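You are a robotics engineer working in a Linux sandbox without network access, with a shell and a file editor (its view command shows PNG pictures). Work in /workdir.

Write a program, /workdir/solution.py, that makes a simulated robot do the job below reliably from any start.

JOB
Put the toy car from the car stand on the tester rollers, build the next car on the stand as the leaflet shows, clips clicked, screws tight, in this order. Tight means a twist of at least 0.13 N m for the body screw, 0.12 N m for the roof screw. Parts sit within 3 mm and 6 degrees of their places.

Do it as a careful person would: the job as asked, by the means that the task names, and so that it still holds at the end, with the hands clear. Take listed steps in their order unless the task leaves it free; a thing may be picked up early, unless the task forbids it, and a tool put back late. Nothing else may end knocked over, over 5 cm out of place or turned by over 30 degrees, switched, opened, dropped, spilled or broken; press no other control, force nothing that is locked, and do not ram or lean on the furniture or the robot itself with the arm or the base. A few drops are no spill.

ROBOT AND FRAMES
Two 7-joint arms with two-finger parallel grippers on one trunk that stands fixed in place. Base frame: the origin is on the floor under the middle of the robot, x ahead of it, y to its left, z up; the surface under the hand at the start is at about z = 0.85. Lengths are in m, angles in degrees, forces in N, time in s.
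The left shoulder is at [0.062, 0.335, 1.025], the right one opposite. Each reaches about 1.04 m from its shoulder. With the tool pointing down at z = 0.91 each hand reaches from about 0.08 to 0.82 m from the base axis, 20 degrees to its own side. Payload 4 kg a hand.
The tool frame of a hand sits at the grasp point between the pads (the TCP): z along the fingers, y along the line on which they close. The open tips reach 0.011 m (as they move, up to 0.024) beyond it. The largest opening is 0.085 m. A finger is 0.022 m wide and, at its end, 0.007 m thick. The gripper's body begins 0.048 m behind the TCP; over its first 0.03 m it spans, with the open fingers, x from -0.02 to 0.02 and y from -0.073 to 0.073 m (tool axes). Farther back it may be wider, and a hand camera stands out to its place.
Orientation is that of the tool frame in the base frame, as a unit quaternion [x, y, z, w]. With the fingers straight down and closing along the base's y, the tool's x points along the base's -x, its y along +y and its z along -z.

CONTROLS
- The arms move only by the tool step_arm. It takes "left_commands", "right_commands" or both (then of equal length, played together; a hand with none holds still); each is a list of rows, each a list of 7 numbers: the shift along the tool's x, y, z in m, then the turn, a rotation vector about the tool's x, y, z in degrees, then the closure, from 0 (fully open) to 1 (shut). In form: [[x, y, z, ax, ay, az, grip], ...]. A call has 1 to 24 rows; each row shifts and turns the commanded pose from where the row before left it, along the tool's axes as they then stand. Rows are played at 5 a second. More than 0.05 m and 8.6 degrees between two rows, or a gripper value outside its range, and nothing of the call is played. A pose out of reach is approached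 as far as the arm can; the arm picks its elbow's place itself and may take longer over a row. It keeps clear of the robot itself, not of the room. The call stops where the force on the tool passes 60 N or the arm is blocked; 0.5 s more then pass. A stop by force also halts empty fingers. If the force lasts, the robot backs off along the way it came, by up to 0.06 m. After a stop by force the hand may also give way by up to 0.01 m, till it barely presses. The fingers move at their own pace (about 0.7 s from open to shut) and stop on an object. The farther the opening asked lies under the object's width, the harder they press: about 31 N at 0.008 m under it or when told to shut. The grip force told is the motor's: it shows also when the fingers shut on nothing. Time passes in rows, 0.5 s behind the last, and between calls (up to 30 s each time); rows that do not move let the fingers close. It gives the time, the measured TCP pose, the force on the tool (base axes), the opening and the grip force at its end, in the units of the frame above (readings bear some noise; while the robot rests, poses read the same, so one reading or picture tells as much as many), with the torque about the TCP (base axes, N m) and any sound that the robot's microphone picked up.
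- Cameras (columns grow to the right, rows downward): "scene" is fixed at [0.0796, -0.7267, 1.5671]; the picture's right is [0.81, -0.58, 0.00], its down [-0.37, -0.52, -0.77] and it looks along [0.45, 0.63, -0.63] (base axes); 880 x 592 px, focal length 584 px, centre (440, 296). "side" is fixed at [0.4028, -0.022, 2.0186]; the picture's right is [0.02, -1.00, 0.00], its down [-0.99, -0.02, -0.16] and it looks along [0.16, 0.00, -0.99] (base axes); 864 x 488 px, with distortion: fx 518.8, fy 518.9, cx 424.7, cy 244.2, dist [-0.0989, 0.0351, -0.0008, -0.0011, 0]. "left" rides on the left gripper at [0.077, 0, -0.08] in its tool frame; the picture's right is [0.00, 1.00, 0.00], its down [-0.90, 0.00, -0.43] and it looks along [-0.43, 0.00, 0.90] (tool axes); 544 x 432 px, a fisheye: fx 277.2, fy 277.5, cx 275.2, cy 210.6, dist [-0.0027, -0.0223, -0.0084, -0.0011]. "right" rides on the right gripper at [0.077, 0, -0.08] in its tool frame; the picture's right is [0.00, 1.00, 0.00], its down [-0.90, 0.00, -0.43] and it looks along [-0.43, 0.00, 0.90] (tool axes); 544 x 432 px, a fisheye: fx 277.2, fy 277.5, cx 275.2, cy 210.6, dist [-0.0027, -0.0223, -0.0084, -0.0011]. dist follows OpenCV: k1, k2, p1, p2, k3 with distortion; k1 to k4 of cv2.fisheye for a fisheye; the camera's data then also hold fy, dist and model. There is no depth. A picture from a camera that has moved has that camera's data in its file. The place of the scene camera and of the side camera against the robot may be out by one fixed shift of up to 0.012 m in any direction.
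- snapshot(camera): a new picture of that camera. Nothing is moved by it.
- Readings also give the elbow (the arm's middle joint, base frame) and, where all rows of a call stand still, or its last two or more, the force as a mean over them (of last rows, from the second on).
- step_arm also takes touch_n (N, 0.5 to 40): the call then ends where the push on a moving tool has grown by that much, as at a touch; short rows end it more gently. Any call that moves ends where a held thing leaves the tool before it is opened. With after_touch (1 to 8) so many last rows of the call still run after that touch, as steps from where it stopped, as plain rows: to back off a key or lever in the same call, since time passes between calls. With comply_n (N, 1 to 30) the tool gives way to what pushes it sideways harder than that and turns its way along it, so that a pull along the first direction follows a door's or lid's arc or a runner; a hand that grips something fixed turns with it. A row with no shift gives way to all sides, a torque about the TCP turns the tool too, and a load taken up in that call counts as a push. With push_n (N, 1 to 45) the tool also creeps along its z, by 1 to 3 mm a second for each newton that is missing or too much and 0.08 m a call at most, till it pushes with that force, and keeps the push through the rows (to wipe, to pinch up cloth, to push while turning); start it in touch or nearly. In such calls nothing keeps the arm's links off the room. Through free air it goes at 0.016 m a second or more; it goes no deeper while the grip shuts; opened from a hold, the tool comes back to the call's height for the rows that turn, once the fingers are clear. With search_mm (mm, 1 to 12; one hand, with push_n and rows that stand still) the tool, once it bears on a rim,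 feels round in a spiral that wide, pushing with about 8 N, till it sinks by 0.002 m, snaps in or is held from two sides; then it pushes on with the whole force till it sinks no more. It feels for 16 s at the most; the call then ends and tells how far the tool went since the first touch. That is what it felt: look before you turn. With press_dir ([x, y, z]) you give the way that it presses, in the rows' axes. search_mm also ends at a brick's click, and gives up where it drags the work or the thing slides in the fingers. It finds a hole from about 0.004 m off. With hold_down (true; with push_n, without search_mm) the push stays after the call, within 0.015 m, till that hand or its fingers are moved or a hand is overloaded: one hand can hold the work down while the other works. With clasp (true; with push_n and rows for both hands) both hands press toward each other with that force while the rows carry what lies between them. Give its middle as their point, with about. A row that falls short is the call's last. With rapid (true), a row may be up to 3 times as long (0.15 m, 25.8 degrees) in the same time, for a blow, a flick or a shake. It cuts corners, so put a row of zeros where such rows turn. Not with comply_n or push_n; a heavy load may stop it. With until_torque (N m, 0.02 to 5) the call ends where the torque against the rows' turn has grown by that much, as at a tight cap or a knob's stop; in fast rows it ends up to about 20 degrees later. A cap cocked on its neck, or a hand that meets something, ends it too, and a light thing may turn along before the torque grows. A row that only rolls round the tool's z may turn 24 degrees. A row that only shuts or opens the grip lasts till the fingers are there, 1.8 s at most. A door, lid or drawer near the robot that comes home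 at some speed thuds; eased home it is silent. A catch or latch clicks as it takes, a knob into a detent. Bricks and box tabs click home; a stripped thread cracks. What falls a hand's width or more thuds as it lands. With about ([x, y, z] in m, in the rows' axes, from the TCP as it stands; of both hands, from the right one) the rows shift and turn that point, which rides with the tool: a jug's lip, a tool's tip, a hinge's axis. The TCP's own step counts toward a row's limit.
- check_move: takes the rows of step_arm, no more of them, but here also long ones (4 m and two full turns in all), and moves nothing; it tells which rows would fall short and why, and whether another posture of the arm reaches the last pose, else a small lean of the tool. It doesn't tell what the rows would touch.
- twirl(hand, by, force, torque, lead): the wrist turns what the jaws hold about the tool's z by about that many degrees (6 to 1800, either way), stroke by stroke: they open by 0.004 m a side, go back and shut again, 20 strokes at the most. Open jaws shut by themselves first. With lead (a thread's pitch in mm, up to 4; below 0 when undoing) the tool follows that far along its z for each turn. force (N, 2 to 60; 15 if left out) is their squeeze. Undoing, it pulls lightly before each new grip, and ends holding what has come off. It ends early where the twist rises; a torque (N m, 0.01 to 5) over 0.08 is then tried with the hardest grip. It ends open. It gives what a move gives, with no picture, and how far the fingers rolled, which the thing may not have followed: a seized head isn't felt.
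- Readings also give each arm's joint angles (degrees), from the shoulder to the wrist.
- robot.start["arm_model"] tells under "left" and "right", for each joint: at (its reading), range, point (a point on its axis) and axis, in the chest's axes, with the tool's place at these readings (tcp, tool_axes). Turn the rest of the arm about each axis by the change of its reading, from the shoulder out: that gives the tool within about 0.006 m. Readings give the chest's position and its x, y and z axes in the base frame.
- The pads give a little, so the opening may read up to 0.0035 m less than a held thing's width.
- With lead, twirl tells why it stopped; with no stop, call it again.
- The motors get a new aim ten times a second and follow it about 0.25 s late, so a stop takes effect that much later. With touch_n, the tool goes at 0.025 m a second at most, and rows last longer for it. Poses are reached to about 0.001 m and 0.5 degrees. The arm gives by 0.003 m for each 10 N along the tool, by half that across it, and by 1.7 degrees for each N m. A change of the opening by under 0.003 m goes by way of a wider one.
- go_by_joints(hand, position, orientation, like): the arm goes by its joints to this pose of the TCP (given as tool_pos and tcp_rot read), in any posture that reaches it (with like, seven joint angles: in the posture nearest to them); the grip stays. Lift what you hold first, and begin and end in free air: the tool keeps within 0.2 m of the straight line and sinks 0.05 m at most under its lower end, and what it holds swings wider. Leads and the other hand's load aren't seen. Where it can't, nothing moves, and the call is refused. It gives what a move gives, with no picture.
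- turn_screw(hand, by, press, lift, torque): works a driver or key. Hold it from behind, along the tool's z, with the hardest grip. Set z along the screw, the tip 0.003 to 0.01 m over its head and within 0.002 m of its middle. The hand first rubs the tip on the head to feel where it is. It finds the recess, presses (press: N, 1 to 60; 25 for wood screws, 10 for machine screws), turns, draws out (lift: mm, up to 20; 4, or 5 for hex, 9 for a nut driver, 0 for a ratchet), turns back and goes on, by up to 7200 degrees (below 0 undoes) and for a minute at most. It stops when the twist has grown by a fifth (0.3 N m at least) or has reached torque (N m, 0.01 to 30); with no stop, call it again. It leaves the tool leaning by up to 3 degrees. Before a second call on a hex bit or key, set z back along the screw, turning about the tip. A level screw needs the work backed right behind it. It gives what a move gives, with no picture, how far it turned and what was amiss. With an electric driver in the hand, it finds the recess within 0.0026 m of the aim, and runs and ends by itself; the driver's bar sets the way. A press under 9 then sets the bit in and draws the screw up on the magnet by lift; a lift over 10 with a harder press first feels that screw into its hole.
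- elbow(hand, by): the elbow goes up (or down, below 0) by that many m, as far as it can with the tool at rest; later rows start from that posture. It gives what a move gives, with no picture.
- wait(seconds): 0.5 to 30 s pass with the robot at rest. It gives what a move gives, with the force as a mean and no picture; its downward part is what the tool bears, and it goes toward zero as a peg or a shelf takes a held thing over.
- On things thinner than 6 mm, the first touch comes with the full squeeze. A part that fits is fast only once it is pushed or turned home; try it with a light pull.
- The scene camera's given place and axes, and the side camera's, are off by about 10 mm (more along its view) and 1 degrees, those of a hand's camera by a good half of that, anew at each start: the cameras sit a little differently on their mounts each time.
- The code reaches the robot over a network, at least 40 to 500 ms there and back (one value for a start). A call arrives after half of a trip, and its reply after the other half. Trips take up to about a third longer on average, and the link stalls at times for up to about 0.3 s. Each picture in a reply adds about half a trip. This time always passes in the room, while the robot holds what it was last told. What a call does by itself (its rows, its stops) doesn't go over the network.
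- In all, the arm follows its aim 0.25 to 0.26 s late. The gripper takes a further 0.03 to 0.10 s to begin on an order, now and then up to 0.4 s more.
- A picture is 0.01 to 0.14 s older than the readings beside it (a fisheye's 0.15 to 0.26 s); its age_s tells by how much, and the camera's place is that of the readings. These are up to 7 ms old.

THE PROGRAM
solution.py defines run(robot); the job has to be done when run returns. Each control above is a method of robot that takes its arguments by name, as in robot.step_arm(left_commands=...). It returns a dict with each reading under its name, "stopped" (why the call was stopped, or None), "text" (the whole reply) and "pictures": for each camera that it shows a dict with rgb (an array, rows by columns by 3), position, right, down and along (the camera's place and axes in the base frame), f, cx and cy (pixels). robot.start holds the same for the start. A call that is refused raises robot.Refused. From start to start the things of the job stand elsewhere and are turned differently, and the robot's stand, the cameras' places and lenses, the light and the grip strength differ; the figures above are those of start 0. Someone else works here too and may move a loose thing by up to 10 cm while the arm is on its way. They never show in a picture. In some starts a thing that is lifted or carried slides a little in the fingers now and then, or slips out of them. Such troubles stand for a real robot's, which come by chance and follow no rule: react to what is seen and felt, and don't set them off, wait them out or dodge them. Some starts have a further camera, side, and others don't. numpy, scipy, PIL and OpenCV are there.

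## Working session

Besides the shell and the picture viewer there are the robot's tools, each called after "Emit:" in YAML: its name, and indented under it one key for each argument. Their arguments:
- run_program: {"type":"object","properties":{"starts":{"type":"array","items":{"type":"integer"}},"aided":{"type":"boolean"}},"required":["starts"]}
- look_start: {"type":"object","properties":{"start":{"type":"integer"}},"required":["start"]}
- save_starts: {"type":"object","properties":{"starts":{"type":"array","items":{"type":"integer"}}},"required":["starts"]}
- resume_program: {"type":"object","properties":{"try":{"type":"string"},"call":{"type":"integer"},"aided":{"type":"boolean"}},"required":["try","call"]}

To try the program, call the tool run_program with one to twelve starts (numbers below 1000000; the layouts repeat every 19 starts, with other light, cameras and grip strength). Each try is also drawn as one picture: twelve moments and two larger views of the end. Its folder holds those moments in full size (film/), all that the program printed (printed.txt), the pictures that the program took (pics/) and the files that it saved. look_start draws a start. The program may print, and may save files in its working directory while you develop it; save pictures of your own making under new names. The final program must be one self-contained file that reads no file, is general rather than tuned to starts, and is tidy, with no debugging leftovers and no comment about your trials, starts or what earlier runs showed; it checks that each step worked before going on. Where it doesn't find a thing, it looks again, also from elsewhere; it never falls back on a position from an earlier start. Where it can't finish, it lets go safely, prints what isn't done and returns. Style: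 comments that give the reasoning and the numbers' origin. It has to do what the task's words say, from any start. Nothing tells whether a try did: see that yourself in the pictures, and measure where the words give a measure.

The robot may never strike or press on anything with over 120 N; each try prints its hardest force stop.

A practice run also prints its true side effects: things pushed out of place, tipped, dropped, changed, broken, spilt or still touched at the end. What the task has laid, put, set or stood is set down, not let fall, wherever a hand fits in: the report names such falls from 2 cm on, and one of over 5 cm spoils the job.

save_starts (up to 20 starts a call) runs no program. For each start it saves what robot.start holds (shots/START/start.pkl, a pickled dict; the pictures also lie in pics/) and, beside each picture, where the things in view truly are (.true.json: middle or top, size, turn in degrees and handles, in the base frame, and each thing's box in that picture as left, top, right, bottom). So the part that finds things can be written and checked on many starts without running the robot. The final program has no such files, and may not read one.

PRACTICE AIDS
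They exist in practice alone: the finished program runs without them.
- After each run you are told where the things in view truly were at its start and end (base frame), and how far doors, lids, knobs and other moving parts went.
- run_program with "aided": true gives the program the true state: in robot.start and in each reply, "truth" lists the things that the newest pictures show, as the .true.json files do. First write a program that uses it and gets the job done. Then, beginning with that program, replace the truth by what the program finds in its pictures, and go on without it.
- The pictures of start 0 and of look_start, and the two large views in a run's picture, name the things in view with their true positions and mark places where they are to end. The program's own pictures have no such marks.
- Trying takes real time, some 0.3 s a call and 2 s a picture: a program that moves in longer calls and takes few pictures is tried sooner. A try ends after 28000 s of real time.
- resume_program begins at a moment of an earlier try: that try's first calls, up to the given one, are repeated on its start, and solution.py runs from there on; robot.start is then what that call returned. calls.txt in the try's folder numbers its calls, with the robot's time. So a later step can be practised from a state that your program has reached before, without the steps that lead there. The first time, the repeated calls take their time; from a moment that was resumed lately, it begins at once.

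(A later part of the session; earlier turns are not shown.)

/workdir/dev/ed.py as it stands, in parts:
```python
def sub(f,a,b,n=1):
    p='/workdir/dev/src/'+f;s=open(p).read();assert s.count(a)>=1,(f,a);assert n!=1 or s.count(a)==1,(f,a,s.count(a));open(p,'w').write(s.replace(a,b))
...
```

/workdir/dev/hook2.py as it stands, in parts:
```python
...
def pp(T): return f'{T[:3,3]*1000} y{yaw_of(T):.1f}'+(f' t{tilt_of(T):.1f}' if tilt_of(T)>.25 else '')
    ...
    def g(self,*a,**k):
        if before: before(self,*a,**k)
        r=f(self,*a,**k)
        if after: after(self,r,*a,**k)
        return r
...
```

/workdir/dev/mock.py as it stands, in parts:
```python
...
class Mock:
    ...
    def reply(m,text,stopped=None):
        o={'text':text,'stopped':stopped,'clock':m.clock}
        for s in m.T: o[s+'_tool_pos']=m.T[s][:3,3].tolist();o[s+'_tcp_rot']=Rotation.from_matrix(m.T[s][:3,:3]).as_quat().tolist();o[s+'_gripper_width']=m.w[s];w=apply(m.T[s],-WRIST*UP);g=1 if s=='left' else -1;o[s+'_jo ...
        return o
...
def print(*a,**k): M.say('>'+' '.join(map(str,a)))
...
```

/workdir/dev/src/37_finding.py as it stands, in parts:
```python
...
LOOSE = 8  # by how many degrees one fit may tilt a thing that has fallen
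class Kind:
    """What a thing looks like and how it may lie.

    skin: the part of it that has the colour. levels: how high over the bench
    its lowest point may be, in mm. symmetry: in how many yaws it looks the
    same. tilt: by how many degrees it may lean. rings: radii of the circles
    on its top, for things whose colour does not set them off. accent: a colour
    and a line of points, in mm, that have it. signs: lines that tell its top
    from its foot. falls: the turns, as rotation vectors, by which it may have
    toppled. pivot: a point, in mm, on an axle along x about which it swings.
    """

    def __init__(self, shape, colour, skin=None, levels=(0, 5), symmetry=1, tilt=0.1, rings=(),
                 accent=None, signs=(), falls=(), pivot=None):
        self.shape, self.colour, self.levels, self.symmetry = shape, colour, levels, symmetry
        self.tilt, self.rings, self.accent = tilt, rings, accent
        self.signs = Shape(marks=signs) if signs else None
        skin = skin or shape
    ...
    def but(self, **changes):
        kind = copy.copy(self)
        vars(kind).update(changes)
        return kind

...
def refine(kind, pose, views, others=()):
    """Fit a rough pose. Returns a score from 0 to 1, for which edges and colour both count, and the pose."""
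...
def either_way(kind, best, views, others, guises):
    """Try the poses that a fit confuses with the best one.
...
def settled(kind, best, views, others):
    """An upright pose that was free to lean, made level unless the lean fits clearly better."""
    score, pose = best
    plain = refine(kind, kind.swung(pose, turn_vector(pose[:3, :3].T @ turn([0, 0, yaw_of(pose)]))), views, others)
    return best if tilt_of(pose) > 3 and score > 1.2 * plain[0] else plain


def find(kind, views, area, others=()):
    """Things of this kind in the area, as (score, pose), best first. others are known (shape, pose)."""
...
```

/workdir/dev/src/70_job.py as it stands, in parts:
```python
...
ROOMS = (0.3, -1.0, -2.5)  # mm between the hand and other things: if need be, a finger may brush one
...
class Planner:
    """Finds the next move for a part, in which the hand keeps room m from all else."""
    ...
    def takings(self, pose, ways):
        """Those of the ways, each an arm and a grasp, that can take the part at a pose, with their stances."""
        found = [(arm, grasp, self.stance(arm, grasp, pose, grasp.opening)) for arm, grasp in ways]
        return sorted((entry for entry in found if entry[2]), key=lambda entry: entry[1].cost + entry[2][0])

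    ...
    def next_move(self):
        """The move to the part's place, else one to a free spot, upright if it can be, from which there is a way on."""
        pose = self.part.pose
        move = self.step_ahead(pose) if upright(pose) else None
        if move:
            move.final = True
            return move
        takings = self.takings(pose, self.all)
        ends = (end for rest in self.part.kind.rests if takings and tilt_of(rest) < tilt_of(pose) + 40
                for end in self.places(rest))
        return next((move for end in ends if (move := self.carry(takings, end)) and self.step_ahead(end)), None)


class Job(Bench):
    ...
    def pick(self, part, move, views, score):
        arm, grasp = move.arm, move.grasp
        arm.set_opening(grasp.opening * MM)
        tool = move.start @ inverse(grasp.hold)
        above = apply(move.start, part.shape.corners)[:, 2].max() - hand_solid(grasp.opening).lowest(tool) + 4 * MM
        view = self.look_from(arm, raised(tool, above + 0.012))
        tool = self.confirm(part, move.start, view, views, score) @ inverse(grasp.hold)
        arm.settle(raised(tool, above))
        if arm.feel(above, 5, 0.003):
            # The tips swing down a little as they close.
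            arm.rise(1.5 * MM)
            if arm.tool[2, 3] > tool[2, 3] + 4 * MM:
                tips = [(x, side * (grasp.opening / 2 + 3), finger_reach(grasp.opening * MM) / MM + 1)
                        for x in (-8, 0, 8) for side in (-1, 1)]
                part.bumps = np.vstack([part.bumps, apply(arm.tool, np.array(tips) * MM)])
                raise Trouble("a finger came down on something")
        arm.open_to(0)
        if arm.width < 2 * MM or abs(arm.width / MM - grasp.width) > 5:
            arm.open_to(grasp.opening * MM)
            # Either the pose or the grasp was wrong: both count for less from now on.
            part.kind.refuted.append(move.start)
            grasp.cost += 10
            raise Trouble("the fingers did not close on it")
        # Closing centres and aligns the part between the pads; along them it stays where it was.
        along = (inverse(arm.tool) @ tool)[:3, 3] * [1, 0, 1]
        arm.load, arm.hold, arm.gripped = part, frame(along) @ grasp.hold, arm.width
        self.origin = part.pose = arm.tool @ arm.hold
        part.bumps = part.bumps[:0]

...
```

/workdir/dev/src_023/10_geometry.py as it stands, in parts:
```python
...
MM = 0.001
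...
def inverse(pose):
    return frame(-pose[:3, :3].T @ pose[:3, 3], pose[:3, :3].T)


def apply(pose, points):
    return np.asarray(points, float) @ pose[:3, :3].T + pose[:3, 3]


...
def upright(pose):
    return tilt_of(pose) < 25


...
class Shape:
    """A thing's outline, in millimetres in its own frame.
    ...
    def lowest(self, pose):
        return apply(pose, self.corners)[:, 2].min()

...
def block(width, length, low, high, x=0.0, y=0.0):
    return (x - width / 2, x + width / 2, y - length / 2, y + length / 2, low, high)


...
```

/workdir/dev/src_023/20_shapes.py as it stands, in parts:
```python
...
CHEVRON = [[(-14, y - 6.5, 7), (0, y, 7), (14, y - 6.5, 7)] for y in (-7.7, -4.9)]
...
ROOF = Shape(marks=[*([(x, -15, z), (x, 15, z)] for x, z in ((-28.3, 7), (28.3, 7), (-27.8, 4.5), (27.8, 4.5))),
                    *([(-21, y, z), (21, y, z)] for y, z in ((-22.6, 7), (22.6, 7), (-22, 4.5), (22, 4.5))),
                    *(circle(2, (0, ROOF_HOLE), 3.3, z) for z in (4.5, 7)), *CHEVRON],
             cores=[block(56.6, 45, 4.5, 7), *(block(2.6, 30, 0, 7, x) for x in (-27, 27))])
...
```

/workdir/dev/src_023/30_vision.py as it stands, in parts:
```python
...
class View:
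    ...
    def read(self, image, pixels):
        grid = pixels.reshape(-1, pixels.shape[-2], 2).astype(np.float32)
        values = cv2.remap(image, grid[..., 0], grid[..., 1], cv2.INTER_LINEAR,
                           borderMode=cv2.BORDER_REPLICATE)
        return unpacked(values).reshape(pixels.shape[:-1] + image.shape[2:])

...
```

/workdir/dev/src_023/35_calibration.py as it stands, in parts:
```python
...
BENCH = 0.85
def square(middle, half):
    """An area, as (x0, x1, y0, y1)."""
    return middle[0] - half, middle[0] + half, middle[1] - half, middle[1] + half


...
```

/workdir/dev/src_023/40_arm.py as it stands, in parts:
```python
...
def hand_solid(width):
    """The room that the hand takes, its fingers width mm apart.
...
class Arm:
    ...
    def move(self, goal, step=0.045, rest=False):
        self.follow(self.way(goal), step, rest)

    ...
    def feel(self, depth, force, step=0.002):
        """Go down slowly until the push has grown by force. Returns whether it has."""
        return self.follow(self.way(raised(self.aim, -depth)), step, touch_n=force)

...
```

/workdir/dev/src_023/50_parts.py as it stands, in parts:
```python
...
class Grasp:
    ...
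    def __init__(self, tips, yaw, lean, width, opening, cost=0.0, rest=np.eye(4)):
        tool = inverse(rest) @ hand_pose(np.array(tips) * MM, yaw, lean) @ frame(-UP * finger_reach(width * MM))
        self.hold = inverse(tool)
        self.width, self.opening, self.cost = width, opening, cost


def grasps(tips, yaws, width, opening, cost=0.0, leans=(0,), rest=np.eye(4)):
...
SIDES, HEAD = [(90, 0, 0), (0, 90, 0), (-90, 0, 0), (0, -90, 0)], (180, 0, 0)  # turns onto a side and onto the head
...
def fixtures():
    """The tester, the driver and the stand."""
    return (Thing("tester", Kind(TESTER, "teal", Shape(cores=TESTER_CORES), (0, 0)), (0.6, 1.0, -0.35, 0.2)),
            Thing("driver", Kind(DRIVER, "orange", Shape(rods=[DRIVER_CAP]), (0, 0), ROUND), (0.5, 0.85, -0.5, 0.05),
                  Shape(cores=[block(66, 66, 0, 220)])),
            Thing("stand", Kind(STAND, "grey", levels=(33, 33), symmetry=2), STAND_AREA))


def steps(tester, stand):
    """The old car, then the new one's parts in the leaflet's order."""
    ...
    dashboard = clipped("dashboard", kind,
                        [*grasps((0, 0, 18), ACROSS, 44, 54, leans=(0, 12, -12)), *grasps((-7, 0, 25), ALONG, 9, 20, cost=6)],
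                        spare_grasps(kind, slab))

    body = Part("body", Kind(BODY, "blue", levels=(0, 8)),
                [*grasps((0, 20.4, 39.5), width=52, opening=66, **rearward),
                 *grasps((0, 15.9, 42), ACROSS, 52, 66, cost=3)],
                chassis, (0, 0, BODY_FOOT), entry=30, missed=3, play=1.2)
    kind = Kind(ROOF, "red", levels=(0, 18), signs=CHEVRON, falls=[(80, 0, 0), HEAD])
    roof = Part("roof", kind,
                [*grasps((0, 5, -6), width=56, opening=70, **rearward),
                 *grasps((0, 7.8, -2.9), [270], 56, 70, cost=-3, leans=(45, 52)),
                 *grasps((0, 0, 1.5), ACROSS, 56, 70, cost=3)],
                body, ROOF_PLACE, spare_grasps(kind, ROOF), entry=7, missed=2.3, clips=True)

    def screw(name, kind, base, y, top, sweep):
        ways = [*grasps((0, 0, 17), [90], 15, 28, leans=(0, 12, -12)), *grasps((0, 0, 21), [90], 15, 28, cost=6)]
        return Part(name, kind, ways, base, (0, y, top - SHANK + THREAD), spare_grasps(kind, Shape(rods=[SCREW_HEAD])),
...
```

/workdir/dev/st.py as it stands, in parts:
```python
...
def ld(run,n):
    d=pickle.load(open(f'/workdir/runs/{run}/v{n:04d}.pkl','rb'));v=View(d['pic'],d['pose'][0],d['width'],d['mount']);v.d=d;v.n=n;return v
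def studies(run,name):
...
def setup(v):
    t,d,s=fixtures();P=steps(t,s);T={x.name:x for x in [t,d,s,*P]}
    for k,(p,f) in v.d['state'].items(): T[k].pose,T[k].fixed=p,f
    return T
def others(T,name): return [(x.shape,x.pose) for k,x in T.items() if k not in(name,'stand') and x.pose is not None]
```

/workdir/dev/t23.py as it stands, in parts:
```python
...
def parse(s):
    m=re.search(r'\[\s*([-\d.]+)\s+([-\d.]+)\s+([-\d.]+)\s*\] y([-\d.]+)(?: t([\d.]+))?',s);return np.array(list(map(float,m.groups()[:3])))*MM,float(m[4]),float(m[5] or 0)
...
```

```bash
cd /workdir && diff -rq dev/src dev/src_023; cat > /tmp/roof.py <<'E'
import sys
exec(open('/workdir/dev/st.py').read())
variant=sys.argv[1]
def study(part,pose,views,others,upset):
    kind=part.kind
    if upset: kind=kind.but(toppled_odds=.92)
    level=(kind.shape.lowest(pose)-BENCH)/MM
    if upset or not kind.levels[0]-2<level<kind.levels[1]+2: kind=kind.but(levels=(max(level-12,0),max(level,0)+22))
    loose=kind.but(tilt=LOOSE) if upset else kind
    best=refine(loose,pose,views,others)
    if len(views)>1:
        best=max([best,*find(loose,views,square(apply(pose,kind.centre),0.03),others)],key=first)
        best=either_way(loose,best,views,others,kind.guises+kind.swings)
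    if upset and upright(best[1]): best=settled(kind,best,views,others)
    return best
import time
for run in sys.argv[2:]:
    for k,(snaps,line) in enumerate(studies(run,'roof')):
        if line.startswith('STUDY roof screw') or k>6: continue
        try: views=[ld(run,n) for n in snaps]
        except Exception as e: continue
        T=setup(views[0]);part=T['roof']
        if variant=='plate':
            part.kind=Kind(ROOF,"red",Shape(cores=[block(56.6,45,4.5,7)]),levels=(0,18),signs=CHEVRON,falls=[(80,0,0),HEAD])
        if part.pose is None: continue
        t=time.time();sc,p=study(part,part.pose,views,others(T,'roof'),k>0)
        print(variant,run,k,f'{sc:.2f}',pp(p),'| was',line[11:55],f'{time.time()-t:.0f}s',flush=True)
E
(timeout 200 python3 /tmp/roof.py old 023_start74 023_start75 > /tmp/o1 2>&1 &) ; timeout 200 python3 /tmp/roof.py plate 023_start74 023_start75 023_start77 023_start79 023_start81; cat /tmp/o1
```

```text
plate 023_start74 0 0.85 [ 348.82 -322.92  865.33] yaw 0.04 tilt 0.97 | was 0.53 [ 348.8 -322.1  877.8] y-161.1 t179.0 f 2s
plate 023_start74 1 1.07 [ 353.51 -193.48  853.67] yaw 11.06 tilt 0.01 | was 1.07 [ 353.5 -193.5  853.7] y11.1 from [-14. 3s
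plate 023_start74 2 0.20 [450.44 -11.82 847.78] yaw -31.01 tilt 0.00 | was 0.87 [444.9 -12.6 864.3] y-19.6 t27.3 from [ 3s
plate 023_start74 3 0.97 [376.69 201.78 849.64] yaw 0.20 tilt 0.01 | was 0.97 [376.7 201.8 849.6] y0.2 from [-0.  -0. 3s
plate 023_start74 4 0.00 [589.69 260.19 850.  ] yaw -36.61 tilt 0.00 | was 0.00 [589.7 260.2 850. ] y-36.6 from [0. 0.  0s
plate 023_start74 5 0.00 [589.69 260.19 850.  ] yaw -36.61 tilt 0.00 | was 0.69 [518.7 301.7 858. ] y121.0 t178.8 from  0s
plate 023_start74 6 0.52 [512.66 291.81 857.99] yaw 97.03 tilt 178.84 | was 0.50 [512.6 291.8 857.9] y55.7 t178.3 from [ 4s
plate 023_start75 0 0.54 [ 348.69 -371.24  867.06] yaw 0.09 tilt 2.61 | was 0.96 [ 349.1 -372.7  865.6] y0.0 from [-3.8  2s
plate 023_start77 0 0.97 [ 398.82 -272.79  865.46] yaw -0.11 tilt 0.48 | was 0.98 [ 398.8 -272.8  865.5] y-0.1 t0.5 from  1s
plate 023_start79 0 0.93 [ 398.87 -272.51  865.37] yaw 0.29 tilt 0.01 | was 0.95 [ 398.9 -272.5  865.4] y0.3 from [ -5.2 1s
plate 023_start81 0 1.04 [ 348.71 -322.53  865.68] yaw 0.04 tilt 0.01 | was 1.05 [ 348.7 -322.5  865.7] y0.1 from [  2.8 1s
old 023_start74 0 0.53 [ 348.77 -322.13  877.78] yaw -161.15 tilt 179.01 | was 0.53 [ 348.8 -322.1  877.8] y-161.1 t179.0 f 1s
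old 023_start74 1 1.07 [ 353.5  -193.48  853.67] yaw 11.06 tilt 0.02 | was 1.07 [ 353.5 -193.5  853.7] y11.1 from [-14. 2s
old 023_start74 2 0.87 [444.9  -12.58 864.28] yaw -19.56 tilt 27.30 | was 0.87 [444.9 -12.6 864.3] y-19.6 t27.3 from [ 3s
old 023_start74 3 0.97 [376.69 201.78 849.64] yaw 0.19 tilt 0.01 | was 0.97 [376.7 201.8 849.6] y0.2 from [-0.  -0. 2s
old 023_start74 4 0.00 [589.69 260.19 850.  ] yaw -36.61 tilt 0.00 | was 0.00 [589.7 260.2 850. ] y-36.6 from [0. 0.  0s
old 023_start74 5 0.00 [589.69 260.19 850.  ] yaw -36.61 tilt 0.00 | was 0.69 [518.7 301.7 858. ] y121.0 t178.8 from  0s
old 023_start74 6 0.50 [512.63 291.79 857.86] yaw 55.70 tilt 178.29 | was 0.50 [512.6 291.8 857.9] y55.7 t178.3 from [ 2s
old 023_start75 0 0.96 [ 349.07 -372.65  865.55] yaw 0.03 tilt 0.02 | was 0.96 [ 349.1 -372.7  865.6] y0.0 from [-3.8  3s
```

```bash
cd /workdir && sed -i 's|        if part.pose is None: continue|        if variant=="pivot": part.kind=Kind(ROOF,"red",levels=(0,18),signs=CHEVRON,falls=[(80,0,0),HEAD],pivot=(0,0,5.75))\n        if part.pose is None: continue|' /tmp/roof.py && (timeout 100 python3 /tmp/roof.py pivot 023_start76 023_start77 023_start78 023_start79 023_start80 023_start81 022_start6{6,7,8,9} 022_start7{0,1,2,3} > /tmp/o1 2>&1 &) ; timeout 100 python3 /tmp/roof.py pivot 023_start74 023_start75 021_start5{8,9} 021_start6{0,1,2,3,4,5}; sleep 3; cat /tmp/o1
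```

```text
pivot 023_start74 0 0.86 [ 348.81 -322.91  865.35] yaw 0.04 tilt 0.98 | was 0.53 [ 348.8 -322.1  877.8] y-161.1 t179.0 f 1s
pivot 023_start74 1 1.07 [ 353.5  -193.48  853.67] yaw 11.06 tilt 0.02 | was 1.07 [ 353.5 -193.5  853.7] y11.1 from [-14. 3s
pivot 023_start74 2 0.87 [444.9  -12.58 864.28] yaw -19.56 tilt 27.30 | was 0.87 [444.9 -12.6 864.3] y-19.6 t27.3 from [ 4s
pivot 023_start74 3 0.97 [376.69 201.78 849.64] yaw 0.19 tilt 0.01 | was 0.97 [376.7 201.8 849.6] y0.2 from [-0.  -0. 3s
pivot 023_start74 4 0.00 [589.69 260.19 850.  ] yaw -36.61 tilt 0.00 | was 0.00 [589.7 260.2 850. ] y-36.6 from [0. 0.  0s
pivot 023_start74 5 0.01 [590.96 261.36 851.14] yaw 144.73 tilt 60.12 | was 0.69 [518.7 301.7 858. ] y121.0 t178.8 from  0s
pivot 023_start74 6 0.50 [512.63 291.79 857.86] yaw 55.70 tilt 178.29 | was 0.50 [512.6 291.8 857.9] y55.7 t178.3 from [ 4s
pivot 023_start75 0 0.96 [ 349.07 -372.65  865.55] yaw 0.03 tilt 0.02 | was 0.96 [ 349.1 -372.7  865.6] y0.0 from [-3.8  3s
pivot 021_start58 0 1.02 [ 398.69 -272.72  865.29] yaw 0.15 tilt 0.03 | was 0.77 [ 398.7 -272.7  865.3] y0.2 from [-0.2  1s
pivot 021_start59 0 0.96 [ 349.56 -322.87  865.6 ] yaw 0.11 tilt 0.03 | was 0.75 [ 349.5 -322.9  865.6] y0.1 from [ 0.8  1s
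pivot 021_start59 1 0.00 [567.52 179.32 850.  ] yaw -30.08 tilt 0.00 | was 0.53 [531.   81.2 852.1] y-162.2 t12.4 from  0s
pivot 021_start59 2 0.58 [529.04  80.11 864.08] yaw -159.73 tilt 167.81 | was 0.55 [531.4  81.3 852.1] y-162.1 t12.4 from  2s
pivot 021_start59 3 0.58 [529.05  80.05 864.19] yaw -159.77 tilt 167.72 | was 0.53 [531.1  81.2 852.2] y-162.1 t12.5 from  2s
pivot 021_start59 4 0.58 [529.07  80.12 863.97] yaw -160.72 tilt 167.81 | was 0.54 [531.4  81.3 852. ] y-162.1 t12.5 from  2s
pivot 021_start59 5 0.59 [529.06  79.94 864.15] yaw -159.68 tilt 167.76 | was 0.55 [531.3  81.1 852.1] y-162.1 t12.6 from  2s
pivot 021_start60 0 0.98 [ 398.64 -272.69  865.58] yaw 0.05 tilt 0.03 | was 0.74 [ 398.6 -272.7  865.6] y0.0 from [0.2 0 1s
pivot 021_start60 1 0.88 [495.79 -49.85 864.54] yaw -13.86 tilt 22.44 | was 0.27 [498.7 -50.2 866.1] y-22.9 t9.2 from [  2s
pivot 021_start60 2 0.92 [495.74 -49.84 864.33] yaw -13.99 tilt 22.48 | was 0.69 [495.7 -49.9 864.3] y-14.0 t22.5 from [ 2s
pivot 021_start60 3 0.89 [495.96 -49.71 864.39] yaw -14.09 tilt 22.34 | was 0.67 [496.  -49.7 864.4] y-14.1 t22.4 from [ 2s
pivot 021_start60 4 0.86 [495.77 -49.76 864.11] yaw -13.99 tilt 22.43 | was 0.65 [495.8 -49.8 864.1] y-14.1 t22.5 from [ 2s
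pivot 021_start60 5 0.91 [495.75 -49.75 864.34] yaw -13.97 tilt 22.58 | was 0.69 [495.8 -49.8 864.3] y-14.0 t22.5 from [ 1s
pivot 021_start60 6 0.90 [495.67 -49.9  864.67] yaw -14.08 tilt 22.36 | was 0.68 [495.7 -49.9 864.7] y-14.1 t22.4 from [ 2s
pivot 021_start61 0 1.03 [ 348.82 -322.72  865.09] yaw 0.11 tilt 0.04 | was 0.77 [ 348.8 -322.7  865.1] y0.1 from [ 0.1  1s
pivot 021_start63 0 1.05 [ 448.57 -273.94  865.45] yaw 0.10 tilt 0.02 | was 0.78 [ 448.6 -273.9  865.5] y0.1 from [-0.3  1s
pivot 021_start63 1 0.99 [458.03  52.06 856.41] yaw -10.56 tilt 14.01 | was 0.49 [458.3  52.9 856.4] y-10.2 t10.6 from [ 1s
pivot 021_start64 0 0.89 [ 349.04 -422.77  865.33] yaw -0.02 tilt 0.02 | was 0.70 [ 349.  -422.8  865.3] y-0.0 from [-0.3 1s
pivot 023_start76 0 1.00 [ 398.74 -372.66  865.81] yaw 0.04 tilt 0.02 | was 1.00 [ 398.7 -372.7  865.8] y0.0 from [-0.3  1s
pivot 023_start77 0 0.98 [ 398.82 -272.79  865.46] yaw -0.08 tilt 0.46 | was 0.98 [ 398.8 -272.8  865.5] y-0.1 t0.5 from  1s
pivot 023_start78 0 1.04 [ 349.36 -322.76  866.03] yaw 0.08 tilt 0.01 | was 1.04 [ 349.4 -322.8  866. ] y0.1 from [0.7 0 2s
pivot 023_start79 0 0.95 [ 398.88 -272.51  865.37] yaw 0.28 tilt 0.01 | was 0.95 [ 398.9 -272.5  865.4] y0.3 from [ -5.2 3s
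pivot 023_start80 0 0.97 [ 348.9  -322.57  865.31] yaw 0.13 tilt 0.02 | was 0.97 [ 348.9 -322.6  865.3] y0.1 from [-0.   2s
pivot 023_start81 0 1.05 [ 348.7  -322.53  865.68] yaw 0.05 tilt 0.01 | was 1.05 [ 348.7 -322.5  865.7] y0.1 from [  2.8 1s
pivot 022_start67 0 1.01 [ 398.8  -272.57  865.64] yaw 0.10 tilt 0.01 | was 1.01 [ 398.8 -272.6  865.6] y0.1 from [  0.8 1s
pivot 022_start68 0 0.95 [ 349.16 -272.85  865.58] yaw 0.14 tilt 0.00 | was 0.95 [ 349.2 -272.9  865.6] y0.1 from [ -4.2 2s
pivot 022_start68 1 0.89 [454.79 -21.88 863.9 ] yaw -13.72 tilt 22.02 | was 0.89 [454.8 -21.9 863.9] y-13.7 t22.0 from [ 4s
pivot 022_start68 2 1.00 [366.4  -29.15 853.24] yaw 45.26 tilt 0.01 | was 1.00 [366.4 -29.2 853.2] y45.3 from [ 0.4  0 2s
pivot 022_start71 0 1.00 [ 398.73 -272.91  865.77] yaw -0.23 tilt 0.01 | was 1.00 [ 398.7 -272.9  865.8] y-0.2 from [  2. 1s
pivot 022_start72 0 1.00 [ 348.77 -372.77  865.18] yaw 0.25 tilt 1.55 | was 1.00 [ 348.8 -372.8  865.2] y0.2 t1.6 from [ 2s
pivot 022_start73 0 0.98 [ 348.8  -372.67  865.69] yaw 0.38 tilt 0.01 | was 0.98 [ 348.8 -372.7  865.7] y0.4 from [0.5 0 1s
pivot 022_start73 1 0.95 [354.37 -69.71 859.18] yaw -12.41 tilt 15.72 | was 0.95 [354.4 -69.7 859.2] y-12.4 t15.7 from [ 3s
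pivot 022_start73 2 1.00 [356.89 140.63 849.44] yaw -0.46 tilt 0.01 | was 1.00 [356.9 140.6 849.4] y-0.5 from [-0.1 -0 3s
```

```bash
cd /workdir && awk '/== horn at/{f=1} /== ballast/{f=0} f' runs/023_start79/log.txt | grep -E "STUDY|PLAN|TROUBLE|FIND|confirm" | cut -c1-200; echo; awk '/== right seat at/{f=1} /== dashboard/{f=0} f' runs/023_start80/log.txt | grep -E "STUDY|PLAN|TROUBLE|FIND" | cut -c1-200; echo; grep -h "STUDY" runs/023_start*/log.txt | awk '{for(i=1;i<=NF;i++) if($i ~ /^[01]\.[0-9][0-9]$/){print $i, $0; break}}' | sort -n | head -24 | cut -c1-150
```

```text
  FIND horn (0, 5) 0.73 [ 398.  -133.3  854.1] y22.8 t0.5
  STUDY horn 0.73 [ 398.  -133.3  854.1] y22.8 t0.5 from [0.1 0.  0.4] y0.2 t0.5 n2
  PLAN left g0 c6.3 final
  FIT confirm horn q0.83 moved [ 0.2  0.2 -0. ] r[0.  0.  0.2]
  COL confirm 0.90
  FIT confirm horn q0.81 moved [0.1 0.1 0.1] r[ 0. -0.  0.]
  TROUBLE the fingers did not close on it
  FIND horn (0, np.float64(25.97877309097938)) 
  STUDY horn 0.00 [ 393.3 -132.1  859.1] y24.3 from [-3.8  2.9  5. ] y1.5 t0.5 n3
  FIND horn (0, 5) 0.78 [ 381.  -222.4  852.7] y37.9
  FIND horn (4, 28) 0.78 [ 380.9 -222.4  852.7] y37.9 t0.4 | 0.55 [ 558.6 -174.2  868. ] y85.8 t74.3
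  FIND horn (28, 52) 0.46 [ 381.1 -222.4  868.1] y-142.3 t6.4 | 0.29 [ 561.  -159.8  905.3] y-172.5 t93.6
  FIND horn (52, 92) 0.47 [ 552.2 -116.5  946.2] y-40.2 t102.7 | 0.34 [ 514.9 -194.1  950.2] y80.9 t85.4 | 0.29 [ 364.9 -223.2  936.8] y22.4 t91.3
  FIND horn (0, np.float64(24.725123605190394)) 0.78 [ 381.  -222.3  853.7] y38.2 t1.1
  STUDY horn 0.77 [ 380.9 -222.1  853.8] y37.9 from [0.1 0.3 1. ] y0.0 n3
  PLAN left g3 c13.8 final
  FIT confirm horn q0.79 moved [ 0.1  0.1 -0. ] r[0.  0.  0.3]
  COL confirm 0.90
  FIT confirm horn q0.79 moved [0.  0.  0.1] r[-0.  0.  0.]

  FIND left seat (0, 5) 0.67 [ 346.5 -390.4  849.4] y-67.6
  STUDY right seat 0.67 [ 346.5 -390.4  849.4] y-67.6 from [ 0.3  0.  -0.1] y-0.5 n2
  PLAN right g3 c0.8 RELAY [ 346.3 -198.7  850. ] y0.0
  TROUBLE it slipped out of the fingers
  FIND left seat (0, 22) 0.76 [ 354.3 -386.7  859.9] y-78.9 t89.8
  STUDY right seat 0.76 [ 354.3 -386.7  859.9] y-78.9 t90.0 from [-0.2  8.4 10.5] y-12.3 t90.2 n3
  PLAN right g68 c14.6 RELAY [ 346.3 -215.9  859.7] y0.0 t90.0
  TROUBLE the fingers did not close on it
  FIND left seat (0, np.float64(22.138970389922054)) 0.56 [ 364.1 -384.7  859.4] y-79.3 t89.6
  STUDY right seat 0.56 [ 364.1 -384.7  859.4] y-79.4 t89.6 from [ 0.   0.5 10. ] y0.1 t0.7 n3
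  PLAN right g78 c18.1 RELAY [ 346.3 -215.9  859.7] y0.0 t90.0
  FIND left seat (0, np.float64(25.979755128987293)) 0.71 [ 346.8 -216.7  863.4] y-0.1 t89.4
  STUDY right seat 0.71 [ 346.8 -216.7  863.4] y-0.1 t89.4 from [-0.5  0.3 -0. ] y-0.6 t0.6 n3
  PLAN right g86 c17.0 RELAY [ 346.3 -198.7  850. ] y0.0
  FIND left seat (0, np.float64(26.416172028994914)) 0.70 [ 345.1 -200.2  853.5] y0.1 t0.4
  STUDY right seat 0.69 [ 345.  -200.1  853.6] y0.0 from [-0.3 -0.4 -1. ] y-0.1 t0.4 n3
  PLAN left g3 c7.0 final

0.00   STUDY horn 0.00 [ 377.  -127.8  857.6] y120.3 from [4.8 5.1 4.3] y-2.7 n3
0.00   STUDY horn 0.00 [ 393.3 -132.1  859.1] y24.3 from [-3.8  2.9  5. ] y1.5 t0.5 n3
0.00   STUDY roof 0.00 [589.7 260.2 850. ] y-36.6 from [0. 0. 0.] y0.0 n3
0.21   STUDY body 0.21 [ 430.3 -307.2  872.2] y2.1 from [-10.7   8.4  17.7] y2.1 n3
0.46   STUDY chassis 0.46 [398.7 -15.8 863.5] y0.1 t1.3 from [ 0.  -0.5  0.4] y0.1 t1.3 n2
0.46   STUDY chassis 0.46 [419.9 136.1 863.9] y-167.1 t1.1 from [0.  0.1 0.7] y0.3 t0.4 n2
0.47   STUDY ballast ring 0.47 [ 333.  -243.   854.2] y1.8 from [-0.4 -0.1 -0.3] y0.0 n2
0.47   STUDY chassis 0.47 [348.8  34.1 863.5] y0.1 t1.3 from [-0.1 -0.1  0. ] y0.1 t0.5 n2
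0.47   STUDY chassis 0.47 [349.   34.3 863.3] y0.1 t1.3 from [ 0.1 -0.3 -0.1] y0.2 t0.4 n2
0.48   STUDY chassis 0.48 [349.   34.3 863.6] y-0.0 t1.3 from [ 0.2 -0.3  0. ] y0.1 t0.4 n2
0.48   STUDY chassis 0.48 [399.2  84.2 863.7] y0.1 t0.5 from [-0.  -0.3 -0.1] y0.1 t0.9 n2
0.48   STUDY dashboard 0.48 [ 284.2 -324.4  850.7] y65.9 from [ 0.3  0.4 -0.2] y0.3 n2
0.49   STUDY ballast ring 0.49 [ 284.  -142.8  849.9] y3.3 from [-0.2  0.1 -0. ] y5.7 n2
0.49   STUDY chassis 0.49 [349.1  34.4 863.7] y0.1 t1.1 from [ 0.4 -0.2 -0.3] y0.1 t0.6 n2
0.50   STUDY front axle 0.50 [ 439.  -109.8  869.3] y-1.2 from [ 0.2  0.4 -0.3] y-0.8 n2
0.50   STUDY front axle 0.50 [ 488.8 -110.   869. ] y-1.2 from [0.1 0.  0.4] y-0.9 n2
0.50   STUDY front axle 0.50 [438.8 -60.1 868.8] y-1.1 from [-0.  -0.1 -0. ] y-0.9 n2
0.50   STUDY front axle 0.50 [488.9 -10.3 868.9] y-1.3 from [-0.1 -0.3  0.1] y-0.7 n2
0.50   STUDY front axle 0.50 [489.  -10.3 868.9] y-1.5 from [-0.4 -0.4 -0.3] y-1.1 n2
0.50   STUDY roof 0.50 [512.6 291.8 857.9] y55.7 t178.3 from [ -0.6 -11.6   0.3] y-1.4 t0.9 n3
0.50   STUDY roof screw 0.50 [405.9 -40.2 853.5] y-0.0 from [-0.2  0.   0.3] y-1.3 n2
0.51   STUDY front axle 0.51 [439.  -60.2 869. ] y-1.2 from [ 0.3 -0.1 -0.1] y-1.0 n2
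0.52   STUDY front axle 0.52 [439.  -59.9 869.3] y-1.1 from [0.4 0.1 0.2] y-0.8 n2
0.53   STUDY chassis 0.53 [430.1 181.5 849.4] y146.9 t0.5 from [-0.  -0.1  0.1] y0.0 t0.7 n2
```

```bash
cd /workdir && python3 - <<'E'
exec(open('dev/ed.py').read())
sub('50_parts.py','''    kind = Kind(ROOF, "red", levels=(0, 18), signs=CHEVRON, falls=[(80, 0, 0), HEAD])
''','''    # The roof's plate looks much the same from both sides, so each fit is also tried flipped about it.
    kind = Kind(ROOF, "red", levels=(0, 18), signs=CHEVRON, falls=[(80, 0, 0), HEAD], pivot=(0, 0, 5.75))
''')
sub('37_finding.py','''toppled. pivot: a point, in mm, on an axle along x about which it swings.''','''toppled. pivot: a point, in mm, on a line along x about which it may swing
    without looking much different.''')
E
diff -r dev/src dev/src_023; (timeout 120 python3 dev/mock.py 20 > /tmp/m1 2>&1 &); cat > /tmp/pl.py <<'E'
exec(open('/workdir/dev/st.py').read())
class R:
    start={s+k:v for s in('left','right') for k,v in (('_tool_pos',[.3,0,1.2]),('_tcp_rot',[0,1,0,0]))}
for n,xy in ((524,None),(568,None),(650,None)):
    v=ld('023_start74',n);J=Job(R());T={x.name:x for x in [J.stand,*J.things]}
    for k,(p,f) in v.d['state'].items(): T[k].pose,T[k].fixed=p,f
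    part=T['roof'];print(n,pp(part.pose))
    for room in ROOMS:
        P=Planner(J,part,room*MM);G=[*part.grasps,*part.spares]
        print(' ',room,[(a.side[0],G.index(g),g.width,round(s[0],1)) for a,g,s in P.takings(part.pose,P.all)])
E
timeout 100 python3 /tmp/pl.py; cat dev/src/*.py > /tmp/final.py; awk 'length>130{print FILENAME": "FNR": "length}' /tmp/final.py; grep -n -i -E "start [0-9]|trial|debug|todo |earlier run|open\(|pickle|truth|print\(" /tmp/final.py; python3 -m pyflakes /tmp/final.py 2>&1 | head; sed -n 1,45p /tmp/final.py; sleep 20; tail -3 /tmp/m1
```

```text
diff -r dev/src/37_finding.py dev/src_023/37_finding.py
20,21c20
<     toppled. pivot: a point, in mm, on a line along x about which it may swing
<     without looking much different.
---
>     toppled. pivot: a point, in mm, on an axle along x about which it swings.
diff -r dev/src/50_parts.py dev/src_023/50_parts.py
191,192c191
<     # The roof's plate looks much the same from both sides, so each fit is also tried flipped about it.
<     kind = Kind(ROOF, "red", levels=(0, 18), signs=CHEVRON, falls=[(80, 0, 0), HEAD], pivot=(0, 0, 5.75))
---
>     kind = Kind(ROOF, "red", levels=(0, 18), signs=CHEVRON, falls=[(80, 0, 0), HEAD])
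524 [518.67 301.68 857.97] yaw 120.96 tilt 178.79
  0.3 [('l', 46, 45, np.float64(1.5)), ('l', 57, 45, np.float64(0.5)), ('l', 58, 45, np.float64(0.5)), ('l', 59, 45, np.float64(0.6)), ('l', 50, 45, np.float64(1.5))]
  -1.0 [('l', 46, 45, np.float64(1.5)), ('l', 57, 45, np.float64(0.5)), ('l', 58, 45, np.float64(0.5)), ('l', 59, 45, np.float64(0.6)), ('l', 50, 45, np.float64(1.5))]
  -2.5 [('l', 46, 45, np.float64(1.5)), ('l', 57, 45, np.float64(0.5)), ('l', 58, 45, np.float64(0.5)), ('l', 59, 45, np.float64(0.6)), ('l', 50, 45, np.float64(1.5))]
568 [507.83 279.26 858.03] yaw 107.14 tilt 179.19
  0.3 [('l', 46, 45, np.float64(1.6)), ('l', 57, 45, np.float64(0.3)), ('l', 58, 45, np.float64(0.4)), ('l', 50, 45, np.float64(1.6))]
  -1.0 [('l', 46, 45, np.float64(1.6)), ('l', 57, 45, np.float64(0.3)), ('l', 58, 45, np.float64(0.4)), ('l', 50, 45, np.float64(1.6))]
  -2.5 [('l', 46, 45, np.float64(1.6)), ('l', 57, 45, np.float64(0.3)), ('l', 58, 45, np.float64(0.4)), ('l', 50, 45, np.float64(1.6))]
650 [492.7  212.51 858.45] yaw -80.75 tilt 178.75
  0.3 [('l', 57, 45, np.float64(0.1)), ('r', 57, 45, np.float64(0.7)), ('r', 58, 45, np.float64(0.8)), ('r', 59, 45, np.float64(0.8))]
  -1.0 [('l', 57, 45, np.float64(0.1)), ('r', 57, 45, np.float64(0.7)), ('r', 58, 45, np.float64(0.8)), ('r', 59, 45, np.float64(0.8))]
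  -2.5 [('l', 57, 45, np.float64(0.1)), ('r', 57, 45, np.float64(0.7)), ('r', 58, 45, np.float64(0.8)), ('r', 59, 45, np.float64(0.8))]
2090:                print(f"{name}: {trouble}")
2098:        todo = [(part.name, functools.partial(self.mount, part)) for part in self.parts]
2103:        print("not done: " + ", ".join(undone) if undone else "all done")
python3.13: No module named pyflakes
import contextlib
import copy
import functools
import itertools

import cv2
import numpy as np
from scipy.optimize import least_squares
from scipy.spatial.transform import Rotation

MM = 0.001
UP = np.array([0.0, 0.0, 1.0])


# ----------------------------------------------------------------------------
# Poses are 4 x 4 matrices, in metres.
# ----------------------------------------------------------------------------

def turn(vector):
    """The rotation matrix of a rotation vector given in degrees."""
    return Rotation.from_rotvec(np.radians(vector)).as_matrix()


def turn_vector(rot):
    return np.degrees(Rotation.from_matrix(rot).as_rotvec())


def frame(point=(0, 0, 0), rot=None, yaw=0.0):
    pose = np.eye(4)
    pose[:3, :3] = turn([0, 0, yaw]) if rot is None else rot
    pose[:3, 3] = point
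    return pose


def offset(x=0.0, y=0.0, z=0.0, yaw=0.0):
    """A pose given in millimetres and degrees."""
    return frame(np.array([x, y, z]) * MM, yaw=yaw)


def inverse(pose):
    return frame(-pose[:3, :3].T @ pose[:3, 3], pose[:3, :3].T)


def apply(pose, points):
    return np.asarray(points, float) @ pose[:3, :3].T + pose[:3, 3]
```

```bash
cd /workdir && tail -2 /tmp/m1 | cut -c1-200; python3 - <<'E'
exec(open('dev/ed.py').read())
sub('50_parts.py','''        self.width, self.opening, self.cost = width, opening, cost
''','''        self.width, self.opening, self.cost = width, opening, cost
        self.failures = 0
''')
sub('70_job.py','''            return move
        takings = self.takings(pose, self.all)
''','''            return move
        takings = self.takings(pose, self.all)
        takings = [entry for entry in takings if entry[1].failures < 2] or takings  # the others are the last resort
''')
sub('70_job.py','''            grasp.cost += 10
''','''            grasp.cost += 10
            grasp.failures += 1
''')
sub('70_job.py','''        above = apply(move.start, part.shape.corners)[:, 2].max() - hand_solid(grasp.opening).lowest(tool) + 4 * MM
''','''        heights, tip_level = apply(move.start, part.shape.corners)[:, 2], hand_solid(grasp.opening).lowest(tool)
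        above = heights.max() - tip_level + 4 * MM
        # A flat part gives the pads little to hold, so they go 4 mm deeper or until they feel the ground.
        deeper = 4 * MM if np.ptp(heights) < 9 * MM and tip_level > heights.min() else 0
''')
sub('70_job.py','''        if arm.feel(above, 5, 0.003):
''','''        if arm.feel(above + deeper, 5, 0.003):
''')
E
grep -n "def finger_reach" -A6 dev/src/*.py; python3 - <<'E'
exec(open('/workdir/dev/vdev.py').read())
t,d,s=fixtures();P=steps(t,s);roof=P[12]
for k,g in enumerate(roof.grasps):
    tool=inverse(g.hold);print(k,round(hand_solid(g.opening).lowest(tool)*1000,1),round(hand_solid(g.width).lowest(tool)*1000,1))
E
(timeout 120 python3 dev/mock.py 21 > /tmp/m2 2>&1 &); timeout 120 python3 dev/mock.py 20 2>&1 | tail -2 | cut -c1-300; sleep 2; tail -2 /tmp/m2 | cut -c1-300
```

```text
== 20 clock 941 calls 284 cpu 26: >all done
dev/src/30_vision.py:10:def finger_reach(width):
dev/src/30_vision.py-11-    """How far the tips stand beyond the TCP: 11 mm open, 24 mm shut, on a 57 mm link."""
dev/src/30_vision.py-12-    return 0.024 - 0.057 + np.sqrt(0.057 ** 2 - ((width - 0.012) / 2) ** 2)
dev/src/30_vision.py-13-
dev/src/30_vision.py-14-
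dev/src/30_vision.py-15-def hand_shape(width):
dev/src/30_vision.py-16-    """The fingers and, roughly, the linkage behind them, as far as they block the view."""
0 -3.5 -6.0
1 -3.8 -6.0
2 -0.4 -2.9
3 -0.7 -2.9
4 5.0 1.5
5 5.0 1.5
== 20 clock 941 calls 284 cpu 24: >all done
== 21 clock 946 calls 285 cpu 21: horn:l g6 c17 0s | >all done
```

```bash
cd /workdir && python3 - <<'E'
exec(open('dev/ed.py').read())
sub('70_job.py','''        heights, tip_level = apply(move.start, part.shape.corners)[:, 2], hand_solid(grasp.opening).lowest(tool)
        above = heights.max() - tip_level + 4 * MM
        # A flat part gives the pads little to hold, so they go 4 mm deeper or until they feel the ground.
        deeper = 4 * MM if np.ptp(heights) < 9 * MM and tip_level > heights.min() else 0
''','''        heights = apply(move.start, part.shape.corners)[:, 2]
        above = heights.max() - hand_solid(grasp.opening).lowest(tool) + 4 * MM
        # A flat part gives the pads little to hold, so they aim 1 mm under its foot and graze the ground.
        deeper = max(hand_solid(grasp.width).lowest(tool) - heights.min() + MM, 0) if np.ptp(heights) < 9 * MM else 0
''')
E
diff -r dev/src_023 dev/src; cat dev/src/*.py > solution.py; rm -rf dev/src_024; cp -r dev/src dev/src_024; python3 -c "import ast;ast.parse(open('solution.py').read());import solution;print('ok')"; timeout 120 python3 dev/mock.py 22 2>&1 | tail -1 | cut -c1-300; grep -n "#" solution.py | grep -v -- "-----" | cut -c1-170 | tail -75
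```

```text
diff -r dev/src_023/37_finding.py dev/src/37_finding.py
20c20,21
<     toppled. pivot: a point, in mm, on an axle along x about which it swings.
---
>     toppled. pivot: a point, in mm, on a line along x about which it may swing
>     without looking much different.
diff -r dev/src_023/50_parts.py dev/src/50_parts.py
17a18
>         self.failures = 0
191c192,193
<     kind = Kind(ROOF, "red", levels=(0, 18), signs=CHEVRON, falls=[(80, 0, 0), HEAD])
---
>     # The roof's plate looks much the same from both sides, so each fit is also tried flipped about it.
>     kind = Kind(ROOF, "red", levels=(0, 18), signs=CHEVRON, falls=[(80, 0, 0), HEAD], pivot=(0, 0, 5.75))
diff -r dev/src_023/70_job.py dev/src/70_job.py
101a102
>         takings = [entry for entry in takings if entry[1].failures < 2] or takings  # the others are the last resort
125c126,129
<         above = apply(move.start, part.shape.corners)[:, 2].max() - hand_solid(grasp.opening).lowest(tool) + 4 * MM
---
>         heights = apply(move.start, part.shape.corners)[:, 2]
>         above = heights.max() - hand_solid(grasp.opening).lowest(tool) + 4 * MM
>         # A flat part gives the pads little to hold, so they aim 1 mm under its foot and graze the ground.
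>         deeper = max(hand_solid(grasp.width).lowest(tool) - heights.min() + MM, 0) if np.ptp(heights) < 9 * MM else 0
129c133
<         if arm.feel(above, 5, 0.003):
---
>         if arm.feel(above + deeper, 5, 0.003):
142a147
>             grasp.failures += 1
ok
== 22 clock 956 calls 288 cpu 24: chassis:l g5 c10 0s | >all done
1077:        self.gripped = 0.0  # the opening with the part in the fingers
1079:        self.refused = []  # poses that proved to be out of reach
1210:            # Most of what is left is an offset of the commanded pose: count rows from there.
1227:        count = int(np.ceil(angle / 24))  # a row that only rolls may turn 24 degrees
1244:# The parts: how they look, where the fingers take them and where they go.
1277:        # The pads' lower corner goes 6 mm under the bulk's middle or, beside a rim, 5 mm under its top.
1280:            shallow = centre[2] - 2  # pads that end over a lying cylinder's widest line squeeze it out
1287:            if np.ptp(whole @ across) < width + 1:  # nothing juts out toward the pads
1288:                # A leaning finger reaches past the middle, but leaves 7 mm of the part free to stand on.
1305:        self.fixed = False  # in its place for good
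1308:PARTS_AREA = (0.235, 0.67, -0.56, 0.45)  # the front of the bench, as far as the hands can pick from it
1329:        # By how many mm the fingers open to let go. Clipped parts stand close together, and
1330:        # a change of under 3 mm would go by way of a wider one.
1332:        self.bumps = np.zeros((0, 3))  # where a finger may have come down on something unseen
1333:        self.rests = []  # poses on the tray, for ways in which it lies still only on a rest
1335:        self.turned = 0  # by how many degrees a screw has been run down
1336:        self.upset = False  # whether an attempt at it has gone wrong
1337:        self.doubted = None  # a pose at which the last look before a grasp did not show it
1351:SIDES, HEAD = [(90, 0, 0), (0, 90, 0), (-90, 0, 0), (0, -90, 0)], (180, 0, 0)  # turns onto a side and onto the head
1366:    # Car, body and roof are taken with the hand leaning rearward: so the right arm reaches tester and stand.
1371:    old_car.room = Shape(cores=[block(84, 166, -11, 50), block(57, 46, 50, 65, 0, ROOF_PLACE[1])])  # wheels and screws
1379:    # Beside the motor's block the wheels leave room only for the fingers' thin ends. A deeper
1380:    # hold is from front and rear, off the middle, where the fingers pass the chassis's post.
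1381:    # Off its rest the block swings round the axle until a corner bears. It is righted step by step: a spare
1382:    # grasp comes in at an angle to the block's top, as deep as the wheels allow, or by a face clear of them.
1396:    # The front axle's block swings right round, and is righted in two quarter turns.
1409:    # The fingers are wider than the horn: beside a rim they take it off their middle.
1433:    # The roof's plate looks much the same from both sides, so each fit is also tried flipped about it.
1449:    # The cabin, 22 mm behind the front screw and 27 mm before the rear one, limits the fingers' sweep.
1456:# Knowing what is where, and moving the hands among it.
1459:# Each view: the point looked at (x, y), its distance, the hand's roll and the camera's slant.
1460:# They cover the parts' area from all sides, which the calibration needs too.
1468:# Views of tester and driver, from above the driver's top.
1471:UNSURVEYED = BENCH + 0.055  # how high things may stand that are not tracked
1472:HEADROOM = 0.014  # over things on the way: the arm cuts corners, and a load may slide by 6 mm
1473:LIKELY, SURE = 0.2, 0.33  # scores: worth a close look, and good enough to grasp
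1474:PERCHES = [(4, 28), (28, 52), (52, 92)]  # levels in mm: the tray's rim and rests, stand and chassis, the body
1494:        # An empty hand gains nothing by going lower than the straight line.
1497:        for _ in range(2):  # drawing a high pose in moves it over other things
1511:        self.tray = None  # its pose
1512:        self.overview = []  # the views of the last survey
1514:        self.footing = None  # a polygon that is surely over the bench
1556:                arm.follow(way[:2], 0.01)  # straight up until it is free
1592:        # Coloured things first: grey and dark ones are easier to tell once those are ruled out.
1619:                # Its front is the end toward the robot.
1628:        # If need be the hand turns far aside, stays farther off, or leans in from the other side.
1648:        # The left hand fits most parts, so it looks wherever it could also pick.
1662:            kind = kind.but(levels=(max(level - 12, 0), max(level, 0) + 22))  # up onto a rest of the tray
1668:            # From afar a small part can be taken for the same part turned or toppled.
1710:        # Under 0.05 the mess is only noise, and then the shorter way counts.
1718:# The job: each part is located, picked, put in its place and checked.
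1721:ATTEMPTS = 14  # for each part; setting it down to take it anew counts as one
1722:PATIENCE = 600  # s, after which no new attempt at a part is begun: ten times what a plain one takes
1723:PECKS = (2, 4, 4, 4)  # how often a part is lowered onto its place after each look
1724:ROOMS = (0.3, -1.0, -2.5)  # mm between the hand and other things: if need be, a finger may brush one
1725:# Twists to ask for, in N m. The job needs 0.13 and the wrist's reading is noisy by about 0.03;
1726:# the last one is for pads that slip before they reach that margin.
1744:        self.final = False  # whether end is the part's place
1762:        floor = min(self.part.shape.lowest(pose), BENCH + 4 * MM)  # the tray's floor is 4 mm thick
1767:            # Over 62 degrees of lean the wrist would lie on the bench.
1817:        takings = [entry for entry in takings if entry[1].failures < 2] or takings  # the others are the last resort
1827:        self.origin = None  # where the part in hand was picked
1835:    # Picking and setting down
1843:        # A flat part gives the pads little to hold, so they aim 1 mm under its foot and graze the ground.
1849:            # The tips swing down a little as they close.
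1859:            # Either the pose or the grasp was wrong: both count for less from now on.
1864:        # Closing centres and aligns the part between the pads; along them it stays where it was.
1877:            # A pose that a second search has borne out is not doubted again.
1895:    # Fitting
1901:            built = built[built.index(self.roof.base):]  # the body hides the rest
1978:        # The tips stand 22 mm over the screw's foot once it is home, which leaves them 6 mm of its head.
1990:            # Asked for 3 mm under the head's width, the pads slip long before the thread could strip.
2029:    # The whole job
2038:                # There is no way back: set it on whatever is under it.
2095:            except (Trouble, ValueError, cv2.error) as trouble:  # a picture with nothing in it can trip the arithmetic
```

```bash
cd /workdir && python3 - <<'E'
p='dev/src/10_geometry.py';s=open(p).read()
doc='''"""Put the finished toy car on the tester and build the next one on the stand.

The hand cameras are first calibrated from their own pictures. Every thing is then
found by fitting its outline to pictures from several sides. Each part is looked at
again just before it is grasped, lowered into its place by feel, and checked by its
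click or its height and by a last picture. A part that was moved, slid or fell is
searched for, stood up if need be, and tried again.
"""

'''
if not s.startswith('"""'): open(p,'w').write(doc+s)
E
cat dev/src/*.py > solution.py; cp dev/src/*.py dev/src_024/; python3 -c "import solution;print(solution.run)"; head -14 solution.py; tail -5 solution.py; md5sum solution.py
```

```text
<function run at 0x7f641dc225c0>
"""Put the finished toy car on the tester and build the next one on the stand.

The hand cameras are first calibrated from their own pictures. Every thing is then
found by fitting its outline to pictures from several sides. Each part is looked at
again just before it is grasped, lowered into its place by feel, and checked by its
click or its height and by a last picture. A part that was moved, slid or fell is
searched for, stood up if need be, and tried again.
"""

import contextlib
import copy
import functools
import itertools

        print("not done: " + ", ".join(undone) if undone else "all done")


def run(robot):
    Job(robot).run()
22b69e70568afb7fb13e99a3c56ab79c  solution.py
```

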